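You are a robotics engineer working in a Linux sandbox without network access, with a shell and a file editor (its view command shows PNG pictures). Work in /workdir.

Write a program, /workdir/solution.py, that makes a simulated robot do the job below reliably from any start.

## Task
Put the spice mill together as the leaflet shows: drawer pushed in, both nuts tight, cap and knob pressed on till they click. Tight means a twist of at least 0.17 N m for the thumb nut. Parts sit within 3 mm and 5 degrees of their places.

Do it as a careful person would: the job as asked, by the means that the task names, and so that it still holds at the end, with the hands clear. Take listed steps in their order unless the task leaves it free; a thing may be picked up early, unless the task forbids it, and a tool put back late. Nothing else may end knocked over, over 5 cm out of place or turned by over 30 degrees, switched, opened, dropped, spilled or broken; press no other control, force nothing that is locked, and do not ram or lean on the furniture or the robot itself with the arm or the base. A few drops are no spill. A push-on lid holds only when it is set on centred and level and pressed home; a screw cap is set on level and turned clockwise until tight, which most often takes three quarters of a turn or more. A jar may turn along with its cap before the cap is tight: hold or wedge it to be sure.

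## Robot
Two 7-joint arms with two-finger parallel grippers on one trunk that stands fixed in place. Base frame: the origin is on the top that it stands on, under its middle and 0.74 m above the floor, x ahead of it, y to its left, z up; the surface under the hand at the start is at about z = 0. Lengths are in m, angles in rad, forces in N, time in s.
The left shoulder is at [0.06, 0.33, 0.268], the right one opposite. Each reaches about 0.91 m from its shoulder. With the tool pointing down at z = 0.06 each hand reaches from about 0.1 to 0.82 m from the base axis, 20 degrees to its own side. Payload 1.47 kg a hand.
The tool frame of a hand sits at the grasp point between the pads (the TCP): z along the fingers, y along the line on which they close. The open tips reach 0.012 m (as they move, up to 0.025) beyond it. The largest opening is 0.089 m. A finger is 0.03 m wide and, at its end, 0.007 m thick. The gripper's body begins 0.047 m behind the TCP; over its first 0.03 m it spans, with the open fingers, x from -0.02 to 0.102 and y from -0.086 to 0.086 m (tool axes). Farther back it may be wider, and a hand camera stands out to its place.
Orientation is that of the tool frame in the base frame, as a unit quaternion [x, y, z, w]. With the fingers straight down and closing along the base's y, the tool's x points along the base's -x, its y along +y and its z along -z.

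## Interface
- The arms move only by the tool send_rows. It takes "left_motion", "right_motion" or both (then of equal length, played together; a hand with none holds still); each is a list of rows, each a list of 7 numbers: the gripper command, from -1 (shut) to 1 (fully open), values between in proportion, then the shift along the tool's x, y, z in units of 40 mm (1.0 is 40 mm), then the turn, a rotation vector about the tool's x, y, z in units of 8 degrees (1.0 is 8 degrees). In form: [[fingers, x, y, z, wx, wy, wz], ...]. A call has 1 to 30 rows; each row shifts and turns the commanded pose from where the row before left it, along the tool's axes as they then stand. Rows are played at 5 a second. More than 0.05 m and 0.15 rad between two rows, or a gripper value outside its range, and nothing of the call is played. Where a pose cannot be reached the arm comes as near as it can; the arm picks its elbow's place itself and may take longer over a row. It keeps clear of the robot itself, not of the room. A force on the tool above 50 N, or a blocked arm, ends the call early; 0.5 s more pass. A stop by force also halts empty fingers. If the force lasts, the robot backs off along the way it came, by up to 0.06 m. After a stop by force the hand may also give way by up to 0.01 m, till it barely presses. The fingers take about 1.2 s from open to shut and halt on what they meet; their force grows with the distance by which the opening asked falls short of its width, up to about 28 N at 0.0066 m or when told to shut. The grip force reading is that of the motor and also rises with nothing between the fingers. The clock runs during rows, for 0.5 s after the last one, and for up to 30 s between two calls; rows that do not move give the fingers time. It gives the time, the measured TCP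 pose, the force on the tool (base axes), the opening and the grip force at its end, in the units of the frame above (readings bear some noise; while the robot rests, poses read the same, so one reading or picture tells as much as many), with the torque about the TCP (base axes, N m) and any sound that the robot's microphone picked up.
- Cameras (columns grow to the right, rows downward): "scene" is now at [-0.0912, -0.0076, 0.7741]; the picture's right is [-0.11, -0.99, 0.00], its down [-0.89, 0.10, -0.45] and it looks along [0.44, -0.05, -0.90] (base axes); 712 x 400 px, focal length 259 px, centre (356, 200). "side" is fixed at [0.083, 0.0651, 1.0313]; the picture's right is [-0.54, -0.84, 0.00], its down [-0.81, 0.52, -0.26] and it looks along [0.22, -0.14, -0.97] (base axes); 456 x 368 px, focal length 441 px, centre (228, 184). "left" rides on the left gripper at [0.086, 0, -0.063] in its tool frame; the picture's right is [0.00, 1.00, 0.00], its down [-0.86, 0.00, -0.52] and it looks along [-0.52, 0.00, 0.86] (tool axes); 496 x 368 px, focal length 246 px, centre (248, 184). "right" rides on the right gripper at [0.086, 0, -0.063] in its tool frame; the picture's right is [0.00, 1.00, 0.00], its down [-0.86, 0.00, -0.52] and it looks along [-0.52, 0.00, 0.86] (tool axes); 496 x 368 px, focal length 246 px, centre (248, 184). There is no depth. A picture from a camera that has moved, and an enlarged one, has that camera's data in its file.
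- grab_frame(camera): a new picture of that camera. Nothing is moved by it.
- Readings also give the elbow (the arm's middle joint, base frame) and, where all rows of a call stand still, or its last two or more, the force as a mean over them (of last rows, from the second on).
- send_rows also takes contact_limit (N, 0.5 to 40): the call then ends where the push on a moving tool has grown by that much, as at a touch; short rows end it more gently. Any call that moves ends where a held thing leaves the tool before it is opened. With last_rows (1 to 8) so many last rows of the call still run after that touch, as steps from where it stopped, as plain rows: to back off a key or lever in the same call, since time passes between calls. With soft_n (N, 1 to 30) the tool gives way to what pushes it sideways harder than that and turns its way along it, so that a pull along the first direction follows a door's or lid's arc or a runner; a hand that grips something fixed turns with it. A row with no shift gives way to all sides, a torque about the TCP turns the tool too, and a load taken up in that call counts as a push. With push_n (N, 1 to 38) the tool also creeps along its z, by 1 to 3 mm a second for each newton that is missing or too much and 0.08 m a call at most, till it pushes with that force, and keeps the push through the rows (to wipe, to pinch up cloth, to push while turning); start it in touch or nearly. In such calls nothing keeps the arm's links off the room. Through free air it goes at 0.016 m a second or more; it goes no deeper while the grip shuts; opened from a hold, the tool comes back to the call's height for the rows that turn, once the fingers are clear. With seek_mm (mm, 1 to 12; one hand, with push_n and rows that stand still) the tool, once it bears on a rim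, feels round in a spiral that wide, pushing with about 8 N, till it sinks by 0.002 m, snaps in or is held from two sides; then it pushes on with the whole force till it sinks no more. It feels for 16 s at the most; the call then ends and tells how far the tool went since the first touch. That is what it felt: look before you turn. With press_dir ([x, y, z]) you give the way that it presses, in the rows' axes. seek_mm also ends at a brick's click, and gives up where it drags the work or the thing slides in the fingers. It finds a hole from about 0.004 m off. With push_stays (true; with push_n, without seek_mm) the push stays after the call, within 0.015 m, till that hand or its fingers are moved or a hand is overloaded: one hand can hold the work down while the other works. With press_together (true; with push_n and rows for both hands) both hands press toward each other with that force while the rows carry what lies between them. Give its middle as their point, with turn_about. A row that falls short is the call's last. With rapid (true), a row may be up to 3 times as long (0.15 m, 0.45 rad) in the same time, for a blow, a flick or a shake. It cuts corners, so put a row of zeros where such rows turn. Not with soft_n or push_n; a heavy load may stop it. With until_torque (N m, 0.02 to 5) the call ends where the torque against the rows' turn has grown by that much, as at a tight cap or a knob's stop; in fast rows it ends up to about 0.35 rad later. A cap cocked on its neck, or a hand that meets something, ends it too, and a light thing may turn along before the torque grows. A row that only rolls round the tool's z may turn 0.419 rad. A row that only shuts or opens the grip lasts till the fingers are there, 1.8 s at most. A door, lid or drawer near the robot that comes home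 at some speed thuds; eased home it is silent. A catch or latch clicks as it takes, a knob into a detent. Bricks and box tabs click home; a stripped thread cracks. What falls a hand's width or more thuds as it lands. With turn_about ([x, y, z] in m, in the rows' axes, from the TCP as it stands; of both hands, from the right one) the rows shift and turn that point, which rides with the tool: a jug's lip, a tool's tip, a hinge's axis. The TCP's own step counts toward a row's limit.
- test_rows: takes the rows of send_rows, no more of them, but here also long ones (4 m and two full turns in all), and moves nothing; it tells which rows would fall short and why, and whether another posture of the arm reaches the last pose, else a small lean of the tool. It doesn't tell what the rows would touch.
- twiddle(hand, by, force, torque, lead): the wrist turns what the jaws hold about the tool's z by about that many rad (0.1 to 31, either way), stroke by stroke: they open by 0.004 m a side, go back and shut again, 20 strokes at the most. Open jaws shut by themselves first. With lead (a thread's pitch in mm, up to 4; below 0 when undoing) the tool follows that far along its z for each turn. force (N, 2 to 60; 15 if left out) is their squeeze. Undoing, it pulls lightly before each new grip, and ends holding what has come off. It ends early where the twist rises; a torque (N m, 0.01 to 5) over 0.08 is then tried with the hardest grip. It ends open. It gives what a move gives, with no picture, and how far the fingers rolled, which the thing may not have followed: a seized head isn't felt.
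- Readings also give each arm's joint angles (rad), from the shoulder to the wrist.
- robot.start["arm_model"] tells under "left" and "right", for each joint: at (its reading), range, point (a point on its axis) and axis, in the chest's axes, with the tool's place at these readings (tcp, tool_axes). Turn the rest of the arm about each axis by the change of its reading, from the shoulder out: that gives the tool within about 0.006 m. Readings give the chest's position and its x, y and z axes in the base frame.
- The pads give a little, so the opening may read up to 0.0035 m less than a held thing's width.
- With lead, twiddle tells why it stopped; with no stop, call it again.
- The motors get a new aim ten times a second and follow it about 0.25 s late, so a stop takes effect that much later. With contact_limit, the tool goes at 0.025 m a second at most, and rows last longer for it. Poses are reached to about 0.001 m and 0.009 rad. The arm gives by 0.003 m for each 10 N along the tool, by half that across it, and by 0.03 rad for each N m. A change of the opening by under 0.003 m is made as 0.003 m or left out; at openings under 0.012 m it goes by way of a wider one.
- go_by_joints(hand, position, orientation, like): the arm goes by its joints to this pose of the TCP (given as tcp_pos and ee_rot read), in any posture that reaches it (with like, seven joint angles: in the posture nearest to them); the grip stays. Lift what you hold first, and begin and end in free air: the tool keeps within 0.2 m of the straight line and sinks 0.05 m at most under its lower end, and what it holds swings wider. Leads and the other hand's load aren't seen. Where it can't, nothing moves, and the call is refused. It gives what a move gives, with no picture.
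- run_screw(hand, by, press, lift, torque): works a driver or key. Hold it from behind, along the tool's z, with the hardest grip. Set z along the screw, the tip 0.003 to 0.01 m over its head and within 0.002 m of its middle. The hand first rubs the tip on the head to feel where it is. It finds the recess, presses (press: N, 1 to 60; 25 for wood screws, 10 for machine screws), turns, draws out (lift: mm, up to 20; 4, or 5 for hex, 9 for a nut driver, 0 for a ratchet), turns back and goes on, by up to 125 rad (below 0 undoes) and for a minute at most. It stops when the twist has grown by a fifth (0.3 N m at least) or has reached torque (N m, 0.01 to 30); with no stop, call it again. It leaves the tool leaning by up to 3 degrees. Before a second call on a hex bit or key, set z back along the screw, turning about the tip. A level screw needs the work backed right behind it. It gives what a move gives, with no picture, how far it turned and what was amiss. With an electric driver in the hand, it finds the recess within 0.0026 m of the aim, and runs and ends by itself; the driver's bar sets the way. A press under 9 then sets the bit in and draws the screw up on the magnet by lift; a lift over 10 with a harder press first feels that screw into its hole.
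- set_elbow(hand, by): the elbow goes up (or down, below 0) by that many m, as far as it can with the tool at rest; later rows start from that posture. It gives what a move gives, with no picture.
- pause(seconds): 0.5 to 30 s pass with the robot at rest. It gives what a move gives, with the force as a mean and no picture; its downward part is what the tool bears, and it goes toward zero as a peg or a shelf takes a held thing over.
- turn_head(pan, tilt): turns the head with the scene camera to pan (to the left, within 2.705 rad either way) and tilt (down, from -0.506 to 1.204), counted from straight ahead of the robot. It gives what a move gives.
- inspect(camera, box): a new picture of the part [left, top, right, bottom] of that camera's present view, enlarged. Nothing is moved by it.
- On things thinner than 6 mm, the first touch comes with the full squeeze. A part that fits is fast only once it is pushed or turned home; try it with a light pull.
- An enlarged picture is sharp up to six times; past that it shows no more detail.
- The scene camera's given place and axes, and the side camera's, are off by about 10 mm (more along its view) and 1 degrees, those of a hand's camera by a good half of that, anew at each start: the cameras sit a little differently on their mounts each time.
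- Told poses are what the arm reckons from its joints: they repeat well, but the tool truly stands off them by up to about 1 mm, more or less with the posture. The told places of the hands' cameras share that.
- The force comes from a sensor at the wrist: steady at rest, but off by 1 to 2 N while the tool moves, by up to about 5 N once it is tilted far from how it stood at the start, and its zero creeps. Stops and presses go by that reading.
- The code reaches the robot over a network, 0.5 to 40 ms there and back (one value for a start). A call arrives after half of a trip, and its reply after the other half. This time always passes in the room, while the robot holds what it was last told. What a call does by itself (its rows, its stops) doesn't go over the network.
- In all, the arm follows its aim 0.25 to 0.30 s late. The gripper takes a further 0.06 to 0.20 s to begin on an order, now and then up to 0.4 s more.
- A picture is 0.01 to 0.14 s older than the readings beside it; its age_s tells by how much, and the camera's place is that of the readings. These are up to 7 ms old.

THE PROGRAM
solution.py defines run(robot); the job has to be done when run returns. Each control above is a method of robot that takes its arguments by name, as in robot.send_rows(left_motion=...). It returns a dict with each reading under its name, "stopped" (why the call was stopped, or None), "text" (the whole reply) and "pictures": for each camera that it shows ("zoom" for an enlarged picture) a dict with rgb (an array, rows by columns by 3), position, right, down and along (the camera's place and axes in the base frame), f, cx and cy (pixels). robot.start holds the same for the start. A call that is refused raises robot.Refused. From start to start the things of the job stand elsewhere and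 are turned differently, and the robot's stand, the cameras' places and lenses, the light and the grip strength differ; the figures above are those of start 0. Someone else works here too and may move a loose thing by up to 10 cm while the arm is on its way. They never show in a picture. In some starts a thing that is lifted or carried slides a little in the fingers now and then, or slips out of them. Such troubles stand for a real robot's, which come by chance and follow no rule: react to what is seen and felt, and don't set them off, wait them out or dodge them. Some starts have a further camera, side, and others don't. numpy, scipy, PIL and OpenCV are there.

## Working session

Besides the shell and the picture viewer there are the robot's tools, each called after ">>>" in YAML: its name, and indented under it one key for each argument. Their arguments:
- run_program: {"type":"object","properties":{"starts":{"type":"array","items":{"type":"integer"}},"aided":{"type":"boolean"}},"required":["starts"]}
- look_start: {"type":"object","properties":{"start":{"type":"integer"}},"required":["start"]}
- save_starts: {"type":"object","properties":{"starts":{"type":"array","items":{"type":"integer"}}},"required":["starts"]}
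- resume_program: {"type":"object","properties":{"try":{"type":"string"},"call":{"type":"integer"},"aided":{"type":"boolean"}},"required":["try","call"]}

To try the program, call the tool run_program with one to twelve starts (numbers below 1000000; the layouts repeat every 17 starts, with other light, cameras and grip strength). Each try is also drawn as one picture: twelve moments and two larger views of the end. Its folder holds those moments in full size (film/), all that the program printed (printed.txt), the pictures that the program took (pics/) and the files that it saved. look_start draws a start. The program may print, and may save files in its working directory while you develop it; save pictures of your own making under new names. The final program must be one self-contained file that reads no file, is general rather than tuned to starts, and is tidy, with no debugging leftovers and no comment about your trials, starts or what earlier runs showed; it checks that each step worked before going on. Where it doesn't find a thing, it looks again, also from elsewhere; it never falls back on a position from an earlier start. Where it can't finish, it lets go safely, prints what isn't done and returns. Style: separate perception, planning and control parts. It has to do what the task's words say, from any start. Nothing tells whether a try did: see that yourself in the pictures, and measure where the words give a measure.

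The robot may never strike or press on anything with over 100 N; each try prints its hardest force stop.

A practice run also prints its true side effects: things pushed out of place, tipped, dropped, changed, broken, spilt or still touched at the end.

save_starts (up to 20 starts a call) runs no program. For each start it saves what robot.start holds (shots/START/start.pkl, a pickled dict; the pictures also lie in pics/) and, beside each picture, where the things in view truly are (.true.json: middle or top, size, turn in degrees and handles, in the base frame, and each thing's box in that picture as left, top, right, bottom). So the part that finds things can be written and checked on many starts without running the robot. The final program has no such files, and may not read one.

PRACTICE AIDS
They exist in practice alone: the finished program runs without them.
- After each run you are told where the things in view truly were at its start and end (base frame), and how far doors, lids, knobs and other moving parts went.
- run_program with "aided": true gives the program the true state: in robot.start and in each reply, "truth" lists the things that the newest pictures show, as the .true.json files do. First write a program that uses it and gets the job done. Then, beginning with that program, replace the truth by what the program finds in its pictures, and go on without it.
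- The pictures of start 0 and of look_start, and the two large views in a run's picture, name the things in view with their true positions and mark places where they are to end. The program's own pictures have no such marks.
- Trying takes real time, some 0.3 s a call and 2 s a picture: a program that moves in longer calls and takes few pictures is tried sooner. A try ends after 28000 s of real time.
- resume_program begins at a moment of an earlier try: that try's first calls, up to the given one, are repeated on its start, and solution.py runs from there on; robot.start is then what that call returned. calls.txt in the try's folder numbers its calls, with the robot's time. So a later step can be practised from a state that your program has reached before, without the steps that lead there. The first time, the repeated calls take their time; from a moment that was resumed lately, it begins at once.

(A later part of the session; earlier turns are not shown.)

```bash
cd /workdir && cat src/e_survey.py src/k_kinematics.py src/l_room.py src/m_grasps.py
```

```text
# ======================================================================================
# Perception: the cameras' places, and the things of the job
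# ======================================================================================
SEARCH_ORDER = [HOPPER, DRAWER, RING, CRANK, SPINDLE, WHEEL, NUT, CAP, KNOB]
FIXED = [1e-6] * 6
PADS = 17 * MM * EZ  # about where the pads bear, in the tool's frame


def calibrate_on_fingers(camera, sightings):
    """Correct a hand's camera by pairs of its fingers and a view of them. Returns how well they then agree."""
    before, tries = dict(vars(camera)), []
    for fingers, view in [*sightings, (None, None)]:
        vars(camera).update(before)
        if fingers:
            aim_camera(view, [fingers], [])
        adjust([(f, [v], FIXED, 0.05 * MM) for f, v in sightings], [], 2 * MM if fingers else 6 * MM, [camera])
        tries.append((np.mean([agreement(f, [v], [], 0.25 * MM)[0] for f, v in sightings]), dict(vars(camera))))
        if tries[-1][0] > 0.8:
            break
    share, state = max(tries, key=lambda entry: entry[0])
    vars(camera).update(state)
    return share


def find_level(kind, views, others, spots=None, turns=None):
    """The best fit of a thing that stands level, or None."""
    spots = likely_spots(kind, views, others, 3) if spots is None else spots
    found = find(kind, spots, turns_of(kind, 0) if turns is None else turns, views, others, 4)
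    return found[0][1] if found and agreement(found[0][1], views, others, kind.radius / 40)[0] > 0.3 else None


def find_surroundings(board, views, others):
    """The rest on the board, and the leaflet, which faces the robot from behind the board."""
    rest = find_level(REST, views, others, board.pose(np.array([(-160, 60, 20), (160, -60, 20)]) * MM))
    spots = likely_spots(LEAFLET, views, others, 2, (board.pose.p[0], 0.8), (-0.35, 0.35))
    facing = np.array([turn(yaw * DEG * EZ) for yaw in range(-120, -59, 10)])
    return rest, find_level(LEAFLET, views, others, spots, facing)


def face_case(case, views, others):
    """Turn the fitted case round if its front is on the other side."""
    case.pose = max((case.pose.turned(angle * EZ) for angle in (0, np.pi)),
                    key=lambda pose: merit(Thing.of(case.kind, pose), views, others))


def part_turns(kind, thorough):
    return turns_of(kind, np.pi / 2 if kind is WHEEL else np.pi if kind.is_round or thorough else 0.4)


def find_part(kind, views, others, thorough=False, barred=()):
    """The best fit of a loose part anywhere on the table, or None."""
    spots = [spot for spot in likely_spots(kind, views, others, 12 if thorough else 5)
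             if all(norm((spot - other.pose(kind.lump))[:2]) > kind.radius for other in barred if other.kind is kind)]
    found = find(kind, spots, part_turns(kind, thorough), views, others, 12 if thorough else 6)
    if not found:
        return None
    settle(found[0][1], views, others)
    return found[0][1]


def unevenness(view, face):
    """How much the middle of a flat round face, which lies in the xy plane of a pose, stands out from its rim."""
    ring = np.array([heading(angle) for angle in np.arange(16) * np.pi / 8])
    middle, rim = (view.read(view.tones, face(np.vstack([ring * radius * MM for radius in radii])))[0].sum(1)
                   for radii in ((1, 2, 3), (5.5, 6.5)))
    return float(np.sqrt(np.mean((middle / np.median(rim) - 1) ** 2)))


def face_cap(cap, views, others):
    """Turn the fitted cap end for end if its hole is at the other end."""
    vote = 0.0
    for view, (height, sense) in itertools.product(views, ((0, -1), (16 * MM, 1))):
        face = cap.pose * Pose(height * EZ)
        frontal = sense * unit(view.pose.p - face.p) @ face.R[:, 2]
        if frontal > 0.15 and view.shows(face.p[None], others)[0]:
            vote += sense * frontal * np.clip(np.log(unevenness(view, face) / 0.07 + 1e-3), -1, 1)
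    if vote > 0:
        cap.pose = cap.pose.turned(np.pi * cap.pose.R[:, 0], cap.middle)


def refit_part(thing, views, others):
    """Fit a loose part anew to close views of its spot, also as it would lie otherwise. Returns the agreement."""
    kind = thing.kind
    adjust([(thing, views, np.repeat([4 * MM, 0.2], 3), 0.5 * MM)], others, 4 * MM)
    share = agreement(thing, views, others)[0]
    is_perched = share > 0.5 and thing.middle[2] > BOARD_TOP + CASE_TOP
    if not is_perched:
        if kind.is_round or share < 0.6:
            rivals = find(kind, [thing.pose(kind.lump)], part_turns(kind, share < 0.35), views, others, 4)
            thing.pose = max([(merit(thing, views, others), thing), *rivals], key=lambda entry: entry[0])[1].pose
        settle(thing, views, others)
        thing.pose = thing.pose.raised(max(0, np.percentile(ground(thing.cloud, others, 3 * MM) - thing.cloud[:, 2], 99)))
    if kind is CAP:
        face_cap(thing, views, others)
    return agreement(thing, views, others)[0]


def doubt_about(thing, point, shifts, angles):
    """The covariance of a pose that is in doubt by shifts, and by turns about a point."""
    lever = np.eye(6)
    lever[:3, 3:] = cross(np.eye(3), thing.pose.p - point).T
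    return lever @ np.diag(np.square(np.r_[shifts, angles])) @ lever.T


def slid_poses(thing, tool, view, others, count):
    """Poses to which a held part may have slid and swung between the pads, those that a view bears out best."""
    clues = clues_about(thing.corners, 20 * MM, 0.5 * MM, [view], others, 1)
    slides = np.arange(-12, 13, 1.5) * MM
    steps = np.array(list(itertools.product(slides, slides, np.arange(-6, 7) * 0.05)))
    turns = Rotation.from_rotvec(steps[:, 2:] * tool.R[:, 1]).as_matrix()
    pads = tool(PADS) + steps[:, :2] @ tool.R.T[::2]
    lumps = pads + turns @ (thing.pose(thing.kind.lump) - tool(PADS))
    scores = sum((clue.score(thing.kind, turns @ thing.pose.R, lumps[:, None], clue.sketch(thing, 120))[:, 0]
                  for clue in clues), np.zeros(len(steps)))
    for _ in range(count):
        best = scores.argmax()
        scores[(abs(steps - steps[best]) < [2 * MM, 2 * MM, 0.07]).all(1)] = -np.inf
        yield Pose(pads[best], turns[best]) * Pose(-tool(PADS)) * thing.pose


def refit_load(thing, tool, view, others):
    """Fit a held part: as it was gripped, as it has sunk between the pads, or swung there. Returns the agreement."""
    sight = np.r_[thing.middle - view.pose.p, 0, 0, 0] * 0.3 * MM / thing.mesh.radius
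    shake = np.outer(sight, sight) + doubt_about(thing, thing.middle, [0.2 * MM] * 3, [0.15 * MM / thing.mesh.radius] * 3)
    down = unit(tool.R[2, 1] * tool.R[:, 1] - EZ)

    def fitted(pose, shift, angle, handicap):
        trial, axes, sinking = Thing.of(thing.kind, pose), block_diag(tool.R, tool.R), np.r_[1.5 * MM * down, 0, 0, 0]
        doubt = doubt_about(Thing(thing.mesh, tool.inverse() * pose), PADS, [shift, 0.6 * MM, shift], [angle] * 3)
        adjust([(trial, [view], axes @ doubt @ axes.T + np.outer(sinking, sinking), shake)], others, 3 * MM)
        share = agreement(trial, [view], others, 0.3 * MM)[0]
        return share - handicap, share, trial.pose

    sunk = [thing.pose.shifted(by * MM * down) for by in (2.5, 5, 7.5, 10)]
    swung = [thing.pose.turned(by * DEG * tool.R[:, 1], tool(PADS)) for by in (-15, -10, -5, 5, 10, 15)]
    tries = [fitted(thing.pose, 0.6 * MM, 0.02, 0)] + [fitted(pose, 0.6 * MM, 0.02, 0.05) for pose in sunk]
    tries += [fitted(pose, 0.6 * MM, 0.03, 2.5 * MM / thing.mesh.radius) for pose in swung]
    if max(entry[0] for entry in tries) < 0.45:
        tries += [fitted(pose, 1.2 * MM, 0.04, 0.15) for pose in [thing.pose, *slid_poses(thing, tool, view, others, 6)]]
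    _, share, thing.pose = max(tries, key=lambda entry: entry[0])
    if os.environ.get("V"): print([round(t[1], 2) for t in tries])  # DEV
    return share


def refit_drawer(drawer, case, views, others):
    """Fit the drawer as it may lie in the case: at any depth, and level or with its front sunk over the sill."""
    guesses = [Thing.of(DRAWER, case.pose * Pose(SEATS[0].place - out * MM * EY).turned(sunk * DEG * EX, SILL))
               for out in range(0, 60, 3) for sunk in (0, 5, 10) if sunk < out / 3 + 1]
    guesses = sorted(guesses, key=lambda guess: -agreement(guess, views, others, 2 * MM)[0])[:6]
    for guess in guesses:
        adjust([(guess, views, doubt_about(guess, case.pose(SILL), [2 * MM] * 3, [0.04] * 3), 0.15 * MM)], others, 5 * MM)
    drawer.pose = max(guesses, key=lambda guess: agreement(guess, views, others)[0]).pose


def refit_mill(mill, views, others):
    """Fit the whole mill: as it stood, or as it has been shoved. Returns the agreement."""
    tries = []
    for shift, angle in ((0.8 * MM, 0.004), (4 * MM, 0.04)):
        trial = Thing.of(mill.kind, mill.pose)
        adjust([(trial, views, level_doubt(shift, angle), 0.3 * MM)], others, 2.5 * shift)
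        tries.append((agreement(trial, views, others)[0] - 0.13 * len(tries), trial.pose))
    share, mill.pose = max(tries, key=lambda entry: entry[0])
    return share


def steady(view, landmark, others):
    """Take out of one view what its camera is off by just there, so that it shows a landmark where that is."""
    view.told, view.camera = view.pose, Camera(0.7 * MM, 0.002)
    adjust([(landmark, [view], FIXED, 0.05 * MM)], others, 2 * MM, [view.camera])
# ======================================================================================
# Planning: kinematics
# ======================================================================================
TWIST_LIMIT = 2.8


def pointing_down(camera_side, pitch=0.0):
    """Tool axes with the camera toward an azimuth; a positive pitch raises the camera."""
    return turn(camera_side * EZ) @ np.diag([1.0, -1.0, -1.0]) @ turn(pitch * EY)


class Chain:
    """The joints of one arm."""

    def __init__(self, model, chest):
        self.at, self.limits = np.array(model["at"]), np.array(model["range"])
        self.points = chest(model["point"])
        self.axes = np.array([unit(chest.R @ axis) for axis in model["axis"]])
        self.tool = chest * Pose(model["tcp"], orthonormal(np.array(model["tool_axes"]).T))
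        self.skews = np.cross(np.eye(3)[None], self.axes[:, None])
        self.squares = self.skews @ self.skews

    def forward(self, joints):
        """The tool's pose, and a point on each joint's axis with that axis."""
        by = (joints - self.at)[:, None, None]
        turns = np.eye(3) + np.sin(by) * self.skews + (1 - np.cos(by)) * self.squares
        shifts = self.points - np.einsum("ijk,ik->ij", turns, self.points)
        R, p = np.eye(3), np.zeros(3)
        points, axes = np.empty((7, 3)), np.empty((7, 3))
        for i in range(7):
            points[i], axes[i] = R @ self.points[i] + p, R @ self.axes[i]
            p, R = p + R @ shifts[i], R @ turns[i]
        return Pose(p, R) * self.tool, points, axes

    def elbow(self, joints):
        return self.forward(joints)[1][3]

    def twist(self, joints):
        """How far the wrist is turned about the tool's z from the middle of its range."""
        return joints[6] * np.sign(self.axes[6] @ self.tool.R[:, 2])

    def limbs(self, joints):
        """The links from the shoulder to the gripper, each as its two ends and its radius."""
        tool, points, axes = self.forward(joints)
        shoulder = points[0] - np.sign(points[0, 1]) * 55 * MM * axes[1]
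        forearm = points[4] + axes[4] * (axes[4] @ (points[3] - points[4])) * 0.75
        knees = [points[0] - 70 * MM * EZ, shoulder, points[0] + 0.7 * (points[2] - points[0]), points[3], forearm,
                 points[4], points[6] - 70 * MM * tool.R[:, 2], tool([0, 0, -0.13])]
        return list(zip(knees, knees[1:], np.array([56, 56, 58, 58, 52, 52, 45]) * MM))

    def follow(self, pose, joints, swivel=None, margin=0.14):
        """Joint angles near the given ones that reach the pose, or None."""
        weights = np.array([1, 1, 1, 0.3, 0.3, 0.3])
        low, high = self.limits[:, 0] + margin, self.limits[:, 1] - margin
        for count in range(40):
            tool, points, axes = self.forward(joints)
            error = np.r_[pose.p - tool.p, cv2.Rodrigues(pose.R @ tool.R.T)[0].ravel()] * weights
            jacobian = np.hstack([cross(axes, tool.p - points), axes]).T * weights[:, None]
            inverse = jacobian.T @ np.linalg.inv(jacobian @ jacobian.T + 1e-5 * np.eye(6))
            step = inverse @ error
            if swivel is not None and count < 25:
                step += (np.eye(7) - inverse @ jacobian)[2] * (swivel - joints[2])
            moved = np.clip(joints + step * min(1, 0.4 / max(np.abs(step).max(), 1e-9)), low, high)
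            joints, change = moved, np.abs(moved - joints).max()
            if change < 2e-3:
                break
        return joints if norm(error) < 1.5 * MM else None

    def solve(self, pose):
        """Joint angles with the elbow up and the wrist least twisted that reach the pose, or None."""
        wrist = pose.p - 0.15 * pose.R[:, 2] - self.points[0]
        if norm(wrist) > 0.77:
            return None
        found = []
        for twist, bend in ((0, 1.2), (1.4, 1.4), (-1.4, 1.4), (0, -0.6))[:1 if pose.R[2, 2] < -0.85 else 4]:
            seed = np.array([azimuth(wrist) * self.axes[0, 2], -0.2, 0, 2.1, twist, bend, 0])
            tool, _, axes = self.forward(seed)
            side = turn_between(pose.R[:, 2], tool.R[:, 2]) @ pose.R[:, 0]
            seed[6] = np.clip(np.arctan2(cross(tool.R[:, 0], side) @ axes[6], tool.R[:, 0] @ side), -2.8, 2.8)
            found.append(self.follow(pose, seed, swivel=0.0))
        found = [q for q in found if q is not None and abs(q[2]) < 1.2 and abs(q[4]) < 2]
        return min(found, key=lambda q: abs(q[2]) + abs(q[4]), default=None)

    def body(self, joints):
        """Things that stand for the arm's links."""
        return [Thing(Mesh(cylinder(radius / MM, -0.6 * radius / MM, (norm(end - start) + 0.6 * radius) / MM, ROBOT, sides=8)),
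                      Pose(start, turn_between(EZ, end - start + 1e-9 * EZ))) for start, end, radius in self.limbs(joints)]
# ======================================================================================
# Planning: room for the hand and the arm
# ======================================================================================
class Boxes:
    """A hand as boxes in the tool's frame: six for the fingers, then its body, and last what it holds."""

    def __init__(self, opening, load=None):
        half, tip = opening / 2 / MM, tip_reach(opening) / MM
        body = [((-16, 16), (s * half, s * (half + 24)), (-47, tip - 40)) for s in (-1, 1)]
        body += [((-20, 20), (-50 - 0.82 * half, 50 + 0.82 * half), (-110, -47)), ((-37, 37), (-50, 50), (-170, -70)),
                 ((20, 102), (-28, 28), (-100, -47)), ((-55, -20), (-35, 35), (-125, -85))]
        if load is not None:
            body.append(np.c_[load.cloud.min(0), load.cloud.max(0)] / MM)
        self.ranges = np.sort(np.array(finger_boxes(opening) + body, float)) * MM
        middles, halves = self.ranges.mean(2), np.ptp(self.ranges, axis=2) / 2
        self.corners = middles[:, None] + CUBE * halves[:, None]
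        self.middles, self.halves = (a.T[..., None].astype(np.float32) for a in (middles, halves))
        self.needs = np.where(np.arange(len(middles)) < 6, 1 * MM, 3 * MM).astype(np.float32)[:, None]
        low, high = self.corners.min((0, 1))[:, None], self.corners.max((0, 1))[:, None]
        self.middle, self.half = ((low + high) / 2).astype(np.float32), ((high - low) / 2 + 3 * MM).astype(np.float32)

    def gaps(self, tool, points, enough):
        """Which of the points may be nearer to the boxes than enough, and how far they are beyond what is needed."""
        points = (tool.R.T @ points.T - (tool.p @ tool.R)[:, None]).astype(np.float32)
        near = np.flatnonzero(np.logical_and.reduce(abs(points - self.middle) < self.half + enough))
        gaps = abs(points.take(near, 1)[:, None] - self.middles) - self.halves
        return near, (np.maximum(np.maximum(gaps[0], gaps[1]), gaps[2]) - self.needs).min(0)

    def gap(self, tool, points, enough=8 * MM):
        return float(self.gaps(tool, points, enough)[1].min(initial=enough))

    def body(self, tool):
        """A thing that stands for the gripper's body."""
        return Thing(Mesh(*(block(*box / MM, ROBOT) for box in self.ranges[6:12])), tool)


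@functools.lru_cache(256)
def empty_hand(opening):
    return Boxes(opening)


@functools.cache
def board_rim():
    """Points along the upper edge of the board."""
    corners = CUTTING_BOARD.mesh.corners[[1, 3, 7, 5, 1]]
    return np.vstack([np.linspace(a, b, int(norm(b - a) / (4 * MM))) for a, b in zip(corners, corners[1:])])


class Room:
    """The things that a hand must keep clear of, as points sorted into cells."""
    CELL = 16 * MM
    BOUNDS = np.array([0.72, 0.66])  # how far ahead and aside the arms may go: walls may stand round the table

    def __init__(self, things):
        self.boards = [thing for thing in things if thing.kind is CUTTING_BOARD]
        self.points = np.vstack([thing.pose(board_rim()) if thing in self.boards else thing.cloud for thing in things])
        self.tree, self.out_of_reach = cKDTree(self.points), set()
        cells = np.floor(self.points / self.CELL).astype(int)
        _, firsts, self.cell_of = np.unique(cells @ [1, 1000, 1000000], return_index=True, return_inverse=True)
        self.cells = (cells[firsts] + 0.5) * self.CELL

    def for_hand(self, tool, boxes, enough=8 * MM):
        """The room that the hand has to spare; below zero it collides. The tips may go close to the ground."""
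        corners = tool(boxes.corners)
        heights = (corners[..., 2] - ground(corners, self.boards)).min(1)
        if heights[:6].min() < 0.6 * MM or heights[6:].min() < 4 * MM or (abs(corners[..., :2]) > self.BOUNDS).any():
            return -1.0
        near, gaps = boxes.gaps(tool, self.cells, enough + 0.87 * self.CELL)
        close = np.zeros(len(self.cells), bool)
        close[near[gaps < enough + 0.87 * self.CELL]] = True
        return min(heights[6:].min() - 4 * MM, boxes.gap(tool, self.points.compress(close[self.cell_of], 0), enough))

    def for_arm(self, chain, joints):
        """The room that the links from the elbow on have to spare."""
        balls = np.vstack([np.linspace(np.r_[start, radius], np.r_[end, radius], 6)
                           for start, end, radius in chain.limbs(joints)[3:]])
        gaps = np.minimum(self.tree.query(balls[:, :3], distance_upper_bound=0.1)[0], balls[:, 2] - BOARD_TOP)
        return (np.minimum(gaps, (self.BOUNDS - abs(balls[:, :2])).min(1)) - balls[:, 3]).min() - 5 * MM


def swept_gap(sweep, points):
    """The least gap between the points and a sweep, which is a list of tool poses with their boxes."""
    return min((boxes.gap(tool, points) for tool, boxes in sweep), default=np.inf)
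# ======================================================================================
# Planning: where parts can be held
# ======================================================================================
class Handle:
    """An upright patch on which the pads may bear, in mm. The fingers close across it at each of its yaws."""

    def __init__(self, width, zs, xs=(0, 0), at=(0, 0, 0), yaws=range(0, 360, 15), cost=0.0):
        self.width, self.at, self.yaws, self.cost = width * MM, np.array(at) * MM, np.array(yaws) * DEG, cost
        self.patch = np.array([(x, 0, z) for x in np.linspace(*xs, 5) for z in np.linspace(*zs, 25)]) * MM

    def holds(self):
        """Tool poses, before the yaw, in which the pads cover enough of the patch; each with its cost."""
        middle = self.patch.mean(0)
        for R in (pointing_down(0, pitch * DEG) for pitch in range(-180, 180, 15)):
            x, _, z = ((self.patch - middle) @ R).T
            for tips in np.arange(z.max() + 7 * MM, z.min() + 4.9 * MM, -max(MM, np.ptp(z) / 10)):
                for aside in np.array([0, 5, -5, 9, -9]) * MM:
                    held = (abs(x - aside) < 13.5 * MM) & (z < tips - 1.4 * MM) & (z > tips - 37 * MM)
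                    extent = np.hypot(np.ptp(x[held]), np.ptp(z[held])) if held.any() else 0
                    if extent > 4 * MM:
                        cost = (max(0, 1 - extent / (14 * MM)) + abs(aside) / (40 * MM)
                                + np.hypot(x[held].mean(), z[held].mean()) / (60 * MM))
                        yield Pose(middle + R @ [aside, 0, tips - tip_reach(self.width)], R), self.cost + cost


HANDLES = {
    DRAWER: [Handle(width, (14, 33), xs=(-12, 12), at=(x, 18, 0), yaws=(90, 270), cost=cost)
             for width, x, cost in ((80, 0, 0), (5.2, 37.4, 1.5), (5.2, -37.4, 1.5))],
    SPINDLE: [Handle(10, (50, 86)), Handle(34, (4, 11), cost=4)],
    RING: [Handle(55, (16.5, 24.5)), Handle(40.7, (0.5, 15), cost=0.5)],
    HOPPER: [Handle(22.6, (40, 51.5)), Handle(67.6, (0.5, 15), cost=1)],
    NUT: [Handle(23.4, (10.5, 21)), Handle(15.7, (0.5, 10), cost=0.7)],
    WHEEL: [Handle(32.8, (0.5, 7.8))],
    CRANK: [Handle(22, (0.5, 11.5)), Handle(8, (8, 24), at=(82, 0, 0), cost=2)],
    CAP: [Handle(20, (0.5, 15.5))],
    KNOB: [Handle(29.7, (25.5, 34)), Handle(19.8, (1, 19))],
}


class Grasp:
    """The tool's pose in a part's frame. Grasps of one family differ only by a spin that does not show."""

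    def __init__(self, pose, width, family=None):
        self.pose, self.width, self.family = pose, width, family

    def load(self, kind):
        """The part in the tool's frame."""
        return Thing.of(kind, self.pose.inverse())


@functools.cache
def grasp_table(kind):
    """All grasps of a kind, as arrays of places, turns, widths, costs and families."""
    rows = []
    for handle in HANDLES[kind]:
        spins = [level(handle.at, yaw) for yaw in handle.yaws]
        for pose, cost in handle.holds():
            first, fits = len(rows), None
            for tool in (spin * pose for spin in spins):
                if fits is None or not kind.is_round:
                    fits = empty_hand(handle.width + 3 * MM).gap(tool, kind.mesh.cloud) >= 0
                if fits:
                    rows.append((tool.p, tool.R, handle.width, cost, first if kind.is_round else len(rows)))
    return [np.array(column) for column in zip(*rows)]


def safe_tilt(kind):
    """How far a part may lean as it is let go, and still rock onto its foot."""
    foot = kind.mesh.points[kind.mesh.points[:, 2] < 0.1 * MM]
    return min(0.5 * np.arctan2(np.ptp(foot[:, :2], axis=0).min() / 2, kind.mesh.middle[2]), 20 * DEG)
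```

```bash
cd /workdir && cat src/n_planner.py
```

```text
# ======================================================================================
# Planning: what a hand is to do
# ======================================================================================
SIDES = {"left": 1, "right": -1}
LENS, SIGHT = np.array([86, 0, -63]) * MM, turn(-27 * DEG * EY) @ EZ
KNOB_STACK = 48 * MM
CLOCK = np.arange(12) * 30 * DEG
LIFT = [0.015 * EZ, 0.04 * EZ, 0.075 * EZ]
# Where the left hand surveys the table from: its place, its camera's side and its pitch in degrees.
OVERLOOKS = [((0.40, 0.20, 0.38), 0, 8), ((0.36, 0.27, 0.36), -90, 15), ((0.30, 0.08, 0.36), -30, -5)]
# Places of the left hand that a route may lead through.
HUBS = [(0.36, 0.14, 0.32), (0.34, -0.08, 0.30), (0.42, 0.34, 0.32)]


def looking_at(point, distance, camera_side, pitch):
    R = pointing_down(camera_side, pitch)
    return Pose(point - R @ (LENS + distance * SIGHT), R)


def cheapest(options, plan, patience=24, is_sound=bool):
    """The cheapest sound one of the first plans found. An option is a cost and the planning function's arguments."""
    best = None
    for cost, *arguments in sorted(options, key=lambda option: option[0]):
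        if patience == 0 or best and cost >= best.cost:
            break
        if found := plan(*arguments):
            found, patience = copy.copy(found), patience - 1
            found.cost += cost
            best = found if (not best or found.cost < best.cost) and is_sound(found) else best
    return best


class Stance:
    """How an arm brings its tool to a pose: from the last of the offsets of its way, where it has these joints."""

    def __init__(self, side, tool, way, joints, opening=None, cost=0.0):
        self.side, self.tool, self.way, self.joints = side, tool, way, joints
        self.opening, self.cost = opening, cost

    @property
    def poses(self):
        return [self.tool] + [self.tool.shifted(offset) for offset in self.way]

    @property
    def start(self):
        return self.poses[-1]


class Transfer:
    """A grasp, the stance in which it is taken, and the stance in which the part is let go."""

    def __init__(self, grasp, take, leave):
        self.grasp, self.take, self.leave, self.cost = grasp, take, leave, take.cost + leave.cost
        self.mounts = False


class Planner:
    def __init__(self, chains, scene):
        self.chains, self.scene = chains, scene
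        self.rests = {side: self.in_the_open(side, (0.27, 0.5, 0.38), 0, 0) for side in SIDES}
        resting = {side: chains[side].body(rest.joints) + [empty_hand(WIDEST).body(rest.tool)]
                   for side, rest in self.rests.items()}
        self.arms = {side: resting[other] + [Thing(Mesh(cylinder(72, -80, 75, ROBOT)), Pose(chains[side].points[0]))]
                     for side, other in itertools.permutations(SIDES)}
        self.hubs = {side: [self.in_the_open(side, place, 0, 0).joints for place in HUBS] for side in SIDES}
        self.barred, self.leeway, self.busy = [], 0.0, None

    def in_the_open(self, side, place, camera_side, pitch):
        """A stance high over the table, given as for the left arm."""
        tool = Pose(np.array(place) * [1, SIDES[side], 1], pointing_down(SIDES[side] * camera_side * DEG, pitch * DEG))
        return Stance(side, tool, [], self.chains[side].solve(tool))

    def bar(self, stance):
        """Rule out a stance that did not work, and those close to it."""
        self.barred.append((stance.side, stance.tool))

    def rooms(self, things):
        return {side: Room(things + self.arms[side]) for side in SIDES}

    def strain(self, side, p, R):
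        """How awkward tool poses are for an arm."""
        out = (p - 0.15 * R[..., 2] - self.chains[side].points[0])[..., :2]
        reach = np.linalg.norm(out, axis=-1)
        return (4 * (reach - 0.42) ** 2 + 6 * np.maximum(reach - 0.64, 0) + 0.1 * (1 - dots(out, R[..., :2, 0]) / reach)
                + 2.2 * (1 + R[..., 2, 2]) + 0.15 * (side != self.busy))

    def is_barred(self, side, tool):
        return any(side == other and norm(tool.step_to(pose) * np.repeat([1, 0.06], 3)) < 0.025
                   for other, pose in self.barred)

    def reach(self, side, tool, way, room):
        """The stance for a tool pose and its way, if the arm can take it."""
        key = side, *np.rint(np.r_[tool.p * 60, tool.R.ravel() * 8, np.ravel(way) * 60])
        if key in room.out_of_reach or self.is_barred(side, tool):
            return None
        chain = self.chains[side]
        joints, cost = chain.solve(tool), 0.0
        for offset in [0 * EZ, *way]:
            joints = joints if joints is None else chain.follow(tool.shifted(offset), joints)
            if joints is None or room.for_arm(chain, joints) < 0:
                room.out_of_reach.add(key)
                return None
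            cost = max(cost, 0.15 * abs(joints[4]) + 3 * max(0, 0.4 - abs(joints[5])) + max(0, joints[3] - 2.75) * 3)
        return Stance(side, tool, way, joints, cost=cost)

    def stance(self, side, tool, way, width, room, gripped=(), spares=(16 * MM, 8 * MM)):
        """The stance in which the fingers open and shut on something of a width, if there is room for it."""
        shut = room.for_hand(tool, empty_hand(width))
        if shut < -self.leeway:
            return None
        gaps = {}
        for opening in (min(width + spare, WIDEST) for spare in spares):
            gap, boxes = shut, empty_hand(opening)
            for pose in (tool.shifted(offset) for offset in [0 * EZ, *way]):
                if gap >= -self.leeway:
                    gap = min([gap, room.for_hand(pose, boxes)] + [boxes.gap(pose, thing.cloud) for thing in gripped])
            gaps[opening] = gap
            if gap > 3 * MM:
                break
        opening = max(gaps, key=gaps.get)
        stance = self.reach(side, tool, way, room) if gaps[opening] >= -self.leeway else None
        if stance:
            stance.opening = opening
            stance.cost += 1.5 * max(0, 1 - gaps[opening] / (7 * MM)) ** 2
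        return stance

    def transfer(self, thing, leaving, upright):
        """The best way to take a thing such that leaving(side, grasp) finds a stance to let it go in."""
        places, turns, widths, costs, families = grasp_table(thing.kind)
        p, R = thing.pose(places), thing.pose.R @ turns
        low = p[:, 2] + R[:, 2, 2] * tip_reach(widths) - abs(R[:, 2, 0]) * 15.6 * MM - abs(R[:, 2, 1]) * widths / 2
        floor = ground(thing.corners, self.scene.fixed).min()
        likely = np.flatnonzero((R[:, 2, 2] < -0.38) & (abs(R[:, 2, 1]) < 0.5) & (low > floor))
        rooms, leaves = self.rooms(self.scene.without(thing)), {}
        lifts = (0.015, 0.04, 0.075 if thing.middle[2] < CASE_TOP else 0.11)

        def plan(side, k):
            grasp = Grasp(Pose(places[k], turns[k]), widths[k], (side, families[k]))
            if leaves.get(grasp.family, True) is None:
                return None
            tool = thing.pose * grasp.pose
            up = unit(EZ - tool.R[2, 1] * tool.R[:, 1])
            take = self.stance(side, tool, [up * lift for lift in lifts], grasp.width, rooms[side], [thing])
            if take and grasp.family not in leaves:
                leaves[grasp.family] = leaving(side, grasp)
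            return take and leaves[grasp.family] and Transfer(grasp, take, leaves[grasp.family])

        def is_sound(transfer):
            return self.has_route(transfer.take, transfer.grasp.load(thing.kind), [thing])

        costs = costs[likely] + (R[likely, 2, 1] / 0.25) ** 2 + upright * (1 + turns[likely, 2, 2])
        return cheapest([(cost, side, k) for side in SIDES for cost, k in
                         zip(costs + self.strain(side, p[likely], R[likely]), likely)], plan, 40, is_sound)

    def seating(self, seat, side, grasp, room):
        """The stance in which a held part is let go at its seat."""
        place, short = self.scene.place_of(seat), seat.short * (seat.kind is DRAWER)
        if seat.kind is NUT and (grasp.pose.R[2, 2] > -0.98 or norm(grasp.pose.p[:2]) > 7 * MM):
            return None
        way = [place.R @ (seat.way - short) * share for share in (0.25, 0.5, 1)]
        way.append(way[-1] + 0.04 * EZ)

        def plan(pose, tool):
            part = [] if seat.kind is DRAWER else [Thing.of(seat.kind, pose)]
            stance = self.stance(side, tool, way, grasp.width, room, part, (12 * MM, 8 * MM))
            if stance and seat.kind is NUT:
                stance.roll = self.free_roll(stance, place.p, room)
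                stance.cost += 1 - 0.15 * stance.roll + norm(grasp.pose.p[:2]) / (5 * MM)
                return stance if stance.roll > 1.5 else None
            return stance

        poses = [place * level(short, yaw) for yaw in seat.yaws]
        return cheapest([(self.strain(side, tool.p, tool.R), pose, tool)
                         for pose in poses if (tool := pose * grasp.pose).R[2, 2] < 0.1], plan, 24 if seat.kind is NUT else 8)

    def free_roll(self, stance, axis, room):
        """How far the tool can turn clockwise about the upright through a point."""
        most = TWIST_LIMIT - 0.1 - self.chains[stance.side].twist(stance.joints)
        for angle in np.arange(0.2, most, 0.2):
            if room.for_hand(stance.tool.turned(-angle * EZ, axis), empty_hand(stance.opening)) < 0:
                return angle - 0.2
        return most

    def screwing(self, seat, nut):
        """The stance in which the upright tool begins a stroke on a nut that is at its seat."""
        rooms, handle = self.rooms(self.scene.without(nut)), HANDLES[NUT][0]
        grasp = Grasp(Pose((11 * MM + tip_reach(handle.width)) * EZ, pointing_down(0)), handle.width)
        return cheapest([(0, side) for side in SIDES], lambda side: self.seating(seat, side, grasp, rooms[side]))

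    def seat_rooms(self):
        """The rooms at the mill, once whatever lies loose in the way is cleared."""
        return self.rooms(self.scene.fixed + self.scene.mill)

    def mounting(self, thing, seat):
        rooms = self.seat_rooms()
        transfer = self.transfer(thing, lambda side, grasp: self.seating(seat, side, grasp, rooms[side]), True)
        if transfer:
            transfer.mounts = True
        return transfer

    def sweep(self, stance, load=None):
        """What the hand and its load pass through in a stance."""
        boxes = Boxes(stance.opening, load)
        return [(pose, boxes) for pose in stance.poses]

    def in_the_way(self, sweep, things):
        return [thing for thing in things if thing.kind is not CUTTING_BOARD and swept_gap(sweep, thing.cloud) < 4 * MM]

    def free_spots(self, thing, sweep):
        """Level places in easy reach where a thing can lie clear of all else and of a sweep, each with its cost."""
        others, offsets = self.scene.without(thing), thing.mesh.points - thing.mesh.middle
        radius = max(np.linalg.norm(offsets[:, :2], axis=1).max(), offsets[:, 2].max())
        spots = np.array([(x, y, 0) for x in np.arange(0.13, 0.55, 0.015) for y in np.arange(-0.45, 0.45, 0.015)])
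        around = np.array([heading(angle) for angle in np.arange(8) * np.pi / 4])
        heights = ground(spots[:, None] + around * (radius + 8 * MM), others)
        spots[:, 2] = heights[:, 0]
        points = Room(others).points
        gaps, far = (cKDTree(points[(points[:, 2] > low) & (points[:, 2] < 0.13), :2]).query(spots[:, :2])[0]
                     for low in (-1, 0.07))
        reach = np.max([-abs(np.linalg.norm((spots - chain.points[0])[:, :2], axis=1) - 0.36)
                        for chain in self.chains.values()], 0)
        costs = (2 * np.maximum(0, 1 - (gaps - radius) / 0.05) ** 2 + 2 * np.maximum(0, 1 - far / 0.13) ** 2
                 + 20 * reach ** 2 + 0.5 * np.linalg.norm(spots - thing.middle, axis=1) + 0.3 * (spots[:, 2] < BOARD_TOP))
        shape = np.vstack([around * share * (radius + 0.015) + z * EZ
                           for share in (0.5, 1) for z in np.linspace(0.005, 2 * radius, 3)])
        found = []
        for k in np.argsort(costs):
            if (np.ptp(heights[k]) == 0 and gaps[k] > radius + 0.012 and spots[k, 2] < CASE_TOP
                    and all(norm(spots[k] - spot) > 0.028 for _, spot in found) and swept_gap(sweep, spots[k] + shape) > 0):
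                found.append((costs[k], spots[k]))
                if len(found) == 24:
                    break
        return found

    def setting_down(self, kind, side, grasp, upright, spots, room, yaws=CLOCK):
        """The stance in which a held part is set down on one of the spots, upright or else on its side."""
        def askew(pitch):
            tilt = Pose(R=pointing_down(0, pitch) @ grasp.pose.R.T).tilt
            return tilt / safe_tilt(kind) if upright else abs(tilt - (97 if kind is SPINDLE else 90) * DEG) / (12 * DEG)

        options = []
        for pitch in np.arange(-30, 61, 5) * DEG:
            part = Thing.of(kind, Pose(R=pointing_down(0, pitch)) * grasp.pose.inverse())
            tool = Pose(-np.r_[part.middle[:2], part.cloud[:, 2].min()], pointing_down(0, pitch))
            heights = tool(empty_hand(grasp.width).corners)[..., 2].min(1)
            drop = max(0, MM - heights[:6].min(), 6 * MM - heights[6:].min())
            if askew(pitch) <= 1 and drop < (6 if upright else 12) * MM:
                tools = [(cost, level(spot + drop * EZ, yaw) * tool) for cost, spot in spots for yaw in yaws]
                options += [(cost + askew(pitch) ** 2 + drop / (4 * MM) + self.strain(side, pose.p, pose.R), pose)
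                            for cost, pose in tools]
        return cheapest(options, lambda tool: self.stance(side, tool, LIFT, grasp.width, room,
                                                          [Thing.of(kind, tool * grasp.pose.inverse())]), 3)

    def laying_down(self, side, held, grasp):
        """A stance in which a held part is set down in any way on a free spot."""
        spots, room = self.free_spots(held, ()), self.rooms(self.scene.things)[side]
        return (self.setting_down(held.kind, side, grasp, True, spots, room)
                or self.setting_down(held.kind, side, grasp, False, spots, room))

    def shifting(self, thing, upright, sweep):
        """A transfer that leaves the thing on a free spot."""
        spots, rooms = self.free_spots(thing, sweep), self.rooms(self.scene.without(thing))
        return self.transfer(thing, lambda side, grasp: self.setting_down(thing.kind, side, grasp, upright, spots, rooms[side]), upright)

    def turning_over(self, thing, seat):
        """A transfer that lays a part on its side, pointing the way that suits its next move best."""
        first, before = self.shifting(thing, False, ()), thing.pose
        if not first:
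            return None
        side, grasp = first.take.side, first.grasp
        spots, room = self.free_spots(thing, ()), self.rooms(self.scene.without(thing))[side]

        def plan(yaw):
            leave = self.setting_down(thing.kind, side, grasp, False, spots, room, [yaw])
            if not leave:
                return None
            thing.pose = leave.tool * grasp.pose.inverse()
            thing.pose = thing.pose.raised((ground(thing.cloud, self.scene.fixed) - thing.cloud[:, 2]).max())
            direct = seat.kind is not NUT and self.mounting(thing, seat)
            sequel, thing.pose = direct or self.shifting(thing, True, ()), before
            leave.cost += sequel.cost + 3 * (not direct) if sequel else 20
            return Transfer(grasp, first.take, leave)

        return cheapest([(0, yaw) for yaw in np.arange(8) * 45 * DEG], plan) or first

    def at_a_pinch(self, plan):
        """What a planning function finds; if it finds nothing, what it finds when the hand may brush past things."""
        found = plan()
        if not found:
            self.leeway = 2 * MM
            found, self.leeway = plan(), 0.0
        return found

    def next_move(self, thing, seat):
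        """The transfer that mounts a part, or else one that leaves it lying better for that."""
        return self.at_a_pinch(lambda: self.mounting(thing, seat) or self.shifting(thing, True, ())
                               or self.turning_over(thing, seat))

    def pushing(self, knob):
        """A transfer of the drawer's knob from where it is to where it belongs."""
        rooms, place = self.rooms(self.scene.fixed + [self.scene.case]), self.scene.place_of(SEATS[0])
        over = place.R @ [0, -8 * MM, tip_reach(DRAWER_KNOB_WIDTH) - 7 * MM]

        def plan(side, R):
            take, leave = (self.stance(side, Pose(point + over, R), LIFT, DRAWER_KNOB_WIDTH, rooms[side])
                           for point in (knob, place(DRAWER_KNOB + 1.5 * MM * EZ)))
            return take and leave and Transfer(None, take, leave)

        turns = [pointing_down(place.yaw + angle) for angle in (np.pi / 2, -np.pi / 2)]
        return cheapest([(self.strain(side, knob, R), side, R) for side in SIDES for R in turns], plan)

    def gripping(self, point, width, yaws, gripped, spares=(16 * MM, 8 * MM)):
        """The stance of an upright tool whose tips shut about a point, with the camera toward one of the yaws."""
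        rooms = self.rooms(self.scene.without(*gripped))
        tools = [Pose(point + tip_reach(width) * EZ, pointing_down(yaw)) for yaw in yaws]
        return cheapest([(self.strain(side, tool.p, tool.R), side, tool) for side in SIDES for tool in tools],
                        lambda side, tool: self.stance(side, tool, [0.02 * EZ, 0.06 * EZ], width, rooms[side], (), spares))

    def pinching(self, crank, knob):
        """The stance of a level tool with one finger under the crank's end and the other over the knob."""
        rooms, options = self.rooms(self.scene.without(crank, knob)), []
        frame = level(crank.pose.p, crank.pose.yaw)
        for side, angle, sense in itertools.product(SIDES, np.arange(-90, 91, 15) * DEG, (1, -1)):
            y, z = sense * EZ, -frame.R @ heading(angle)
            middle = frame([CRANK_PIN[0], 0, KNOB_STACK / 2 - MM]) - z * (tip_reach(KNOB_STACK) - 13 * MM)
            options.append((0.3 * angle ** 2, side, Pose(middle, np.c_[cross(y, z), y, z])))

        def plan(side, tool):
            way = [-tool.R[:, 2] * 0.025, -tool.R[:, 2] * 0.055, -tool.R[:, 2] * 0.055 + 0.09 * EZ]
            return self.stance(side, tool, way, KNOB_STACK, rooms[side], [crank, knob], [18 * MM])

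        return cheapest(options, plan)

    def drawer_can_go_in(self, case):
        """Whether, with the case at a pose, a hand has room to put the drawer in and to pinch the knob on."""
        trial = copy.copy(self)
        trial.scene = copy.copy(self.scene)
        trial.scene.mill, trial.scene.loose, trial.barred = [Thing.of(CASE, case)], [], []
        rooms = trial.seat_rooms()
        grasps = [Grasp(Pose((0, 0.014, 0.013 + tip_reach(0.08)), pointing_down(s * np.pi / 2)), 0.08) for s in (1, -1)]
        stances = [(grasp, trial.seating(SEATS[0], side, grasp, rooms[side])) for side in SIDES for grasp in grasps]
        return (any(stance and not self.in_the_way(self.sweep(stance, grasp.load(DRAWER)), self.scene.fixed)
                    for grasp, stance in stances)
                and trial.pinching(*(Thing.of(seat.kind, case * Pose(seat.place)) for seat in (SEATS[-3], SEATS[-1]))))

    def turning_case(self):
        """The stance in which the case is gripped to turn its front to the robot, and the sweep of that turn."""
        case, rooms = self.scene.case, self.rooms(self.scene.fixed)
        inward = unit((self.scene.first(CUTTING_BOARD).pose.p - case.pose.p) * EX)

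        def plan(side, grasp, shift, angle):
            moved = case.pose.shifted(shift)
            path = [case.pose] + [moved.turned(angle * share * EZ) for share in np.linspace(0, 1, 19)]
            tools = [pose * grasp.pose for pose in path]
            boxes = Boxes(grasp.width, grasp.load(CASE))
            sweep = [(tool, boxes) for tool in tools]
            if self.in_the_way(sweep, self.scene.fixed):
                return None
            stance = self.reach(side, tools[0], [0.02 * EZ, 0.07 * EZ], rooms[side])
            joints = stance and stance.joints
            for tool in tools:
                joints = joints if joints is None else self.chains[side].follow(tool, joints, swivel=0.0, margin=0.25)
            if joints is None or not self.drawer_can_go_in(path[-1]):
                return None
            stance.opening, stance.grasp, stance.sweep = grasp.width + 9 * MM, grasp, sweep
            return stance

        grasps = [Grasp(Pose((0, edge * 0.037, 0.067 + tip_reach(0.043)), pointing_down(camera)), 0.043)
                  for edge in (1, -1) for camera in (0, np.pi)]
        facing = wrap(-np.pi / 2 - case.pose.yaw)
        shifts = [inward * x + EY * y for x in (0, 0.015, 0.03, 0.045) for y in (0, 0.02, -0.02)]
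        return cheapest([(10 * norm(shift) + 0.1 * abs(angle + off) + abs(off), side, grasp, shift, angle + off)
                         for side in SIDES for grasp in grasps for shift in shifts for off in (0, 0.5, -0.5)
                         for angle in (facing, facing - np.sign(facing) * 2 * np.pi) if abs(angle) < 4], plan, 3)

    def over_board(self, side, along):
        """A stance in which the hand's camera sees its fingers against the board."""
        R, point = pointing_down(0, 25 * DEG), self.scene.first(CUTTING_BOARD).middle + [-0.02, SIDES[side] * along, 0]
        return self.reach(side, Pose(point + R @ unit(LENS) * 0.2, R), [], self.rooms(self.scene.things)[side])

    def viewpoint(self, thing, earlier, sides=SIDES):
        """A stance from which a hand's camera sees a thing well, and from elsewhere than the earlier eyes."""
        others, rooms = self.scene.without(thing), self.rooms(self.scene.things)
        boxes, middle = empty_hand(WIDEST), thing.middle
        points = thing.pose(thing.mesh.surface(30)[0])
        options = []
        for side, yaw, pitch, far in itertools.product(sides, np.arange(16) * np.pi / 8, (-12, 5, 22), (0, 0.07)):
            tool = looking_at(middle, max(0.19, 2.8 * thing.mesh.radius) + far, yaw, pitch * DEG)
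            alike = max((unit(tool(LENS) - middle) @ unit(eye - middle) for eye in earlier), default=0)
            end_on = abs(tool.R @ SIGHT @ thing.pose.R[:, 2]) if thing.kind is CAP else 1
            cost = 5 * far + 0.01 * pitch + 0.12 + 3 * max(alike, 0) ** 4 + 4 * max(0.6 - end_on, 0)
            options.append((cost + self.strain(side, tool.p, tool.R), side, tool))

        def plan(side, tool):
            stance = self.reach(side, tool, [], rooms[side]) if rooms[side].for_hand(tool, boxes, 20 * MM) > 15 * MM else None
            if stance:
                stance.cost += 4 * (met_behind(tool(LENS), points, others)[0] < -2 * MM).mean()
            return stance

        return cheapest(options, plan, 20, self.has_route)

    def routes(self, side, joints, opening, load, stance, ignored=()):
        """Free routes to the start of a stance: how far up, the poses across, and how far down. Direct ones come first."""
        chain, room = self.chains[side], Room(self.scene.without(*ignored) + self.arms[side])
        boxes = Boxes(opening, load)

        def rising(q):
            heights = {0: q}
            for rise in (0.04, 0.08, 0.14, 0.2):
                tool = chain.forward(heights[0])[0].raised(rise)
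                q = chain.follow(tool, q, margin=0.03)
                if q is None or room.for_hand(tool, empty_hand(opening)) < 0 or room.for_arm(chain, q) < 0:
                    break
                heights[rise] = q
            return heights

        def across(a, b):
            steps, tools = int(max(np.abs(b - a)[:4].max() / 0.03, np.abs(b - a).max() / 0.06)) + 2, []
            for k in range(1, steps):
                q = a + (b - a) * k / steps
                tools.append(chain.forward(q)[0])
                needed = min(15 * MM, 2 * MM * (min(k, steps - k) - 1))
                if room.for_hand(tools[-1], boxes, 20 * MM) < needed or room.for_arm(chain, q) < 0:
                    return None
            return tools

        def legs(starts, ends):
            for up, down in sorted(itertools.product(starts, ends), key=sum):
                if tools := across(starts[up], ends[down]):
                    yield up, tools, down

        here, there = rising(joints), rising(stance.joints)
        for up, tools, down in itertools.islice(legs(here, there), 2):
            yield up, tools + [stance.start.raised(down)], down
        for hub in self.hubs[side]:
            hub = {0: np.r_[hub[:6], (joints[6] + stance.joints[6]) / 2]}
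            for up, first, _ in itertools.islice(legs(here, hub), 1):
                for _, second, down in itertools.islice(legs(hub, there), 1):
                    yield up, first + second + [stance.start.raised(down)], down

    def has_route(self, stance, load=None, ignored=()):
        """Whether the arm can get from its rest to a stance."""
        return any(self.routes(stance.side, self.rests[stance.side].joints, stance.opening or WIDEST, load, stance, ignored))
```

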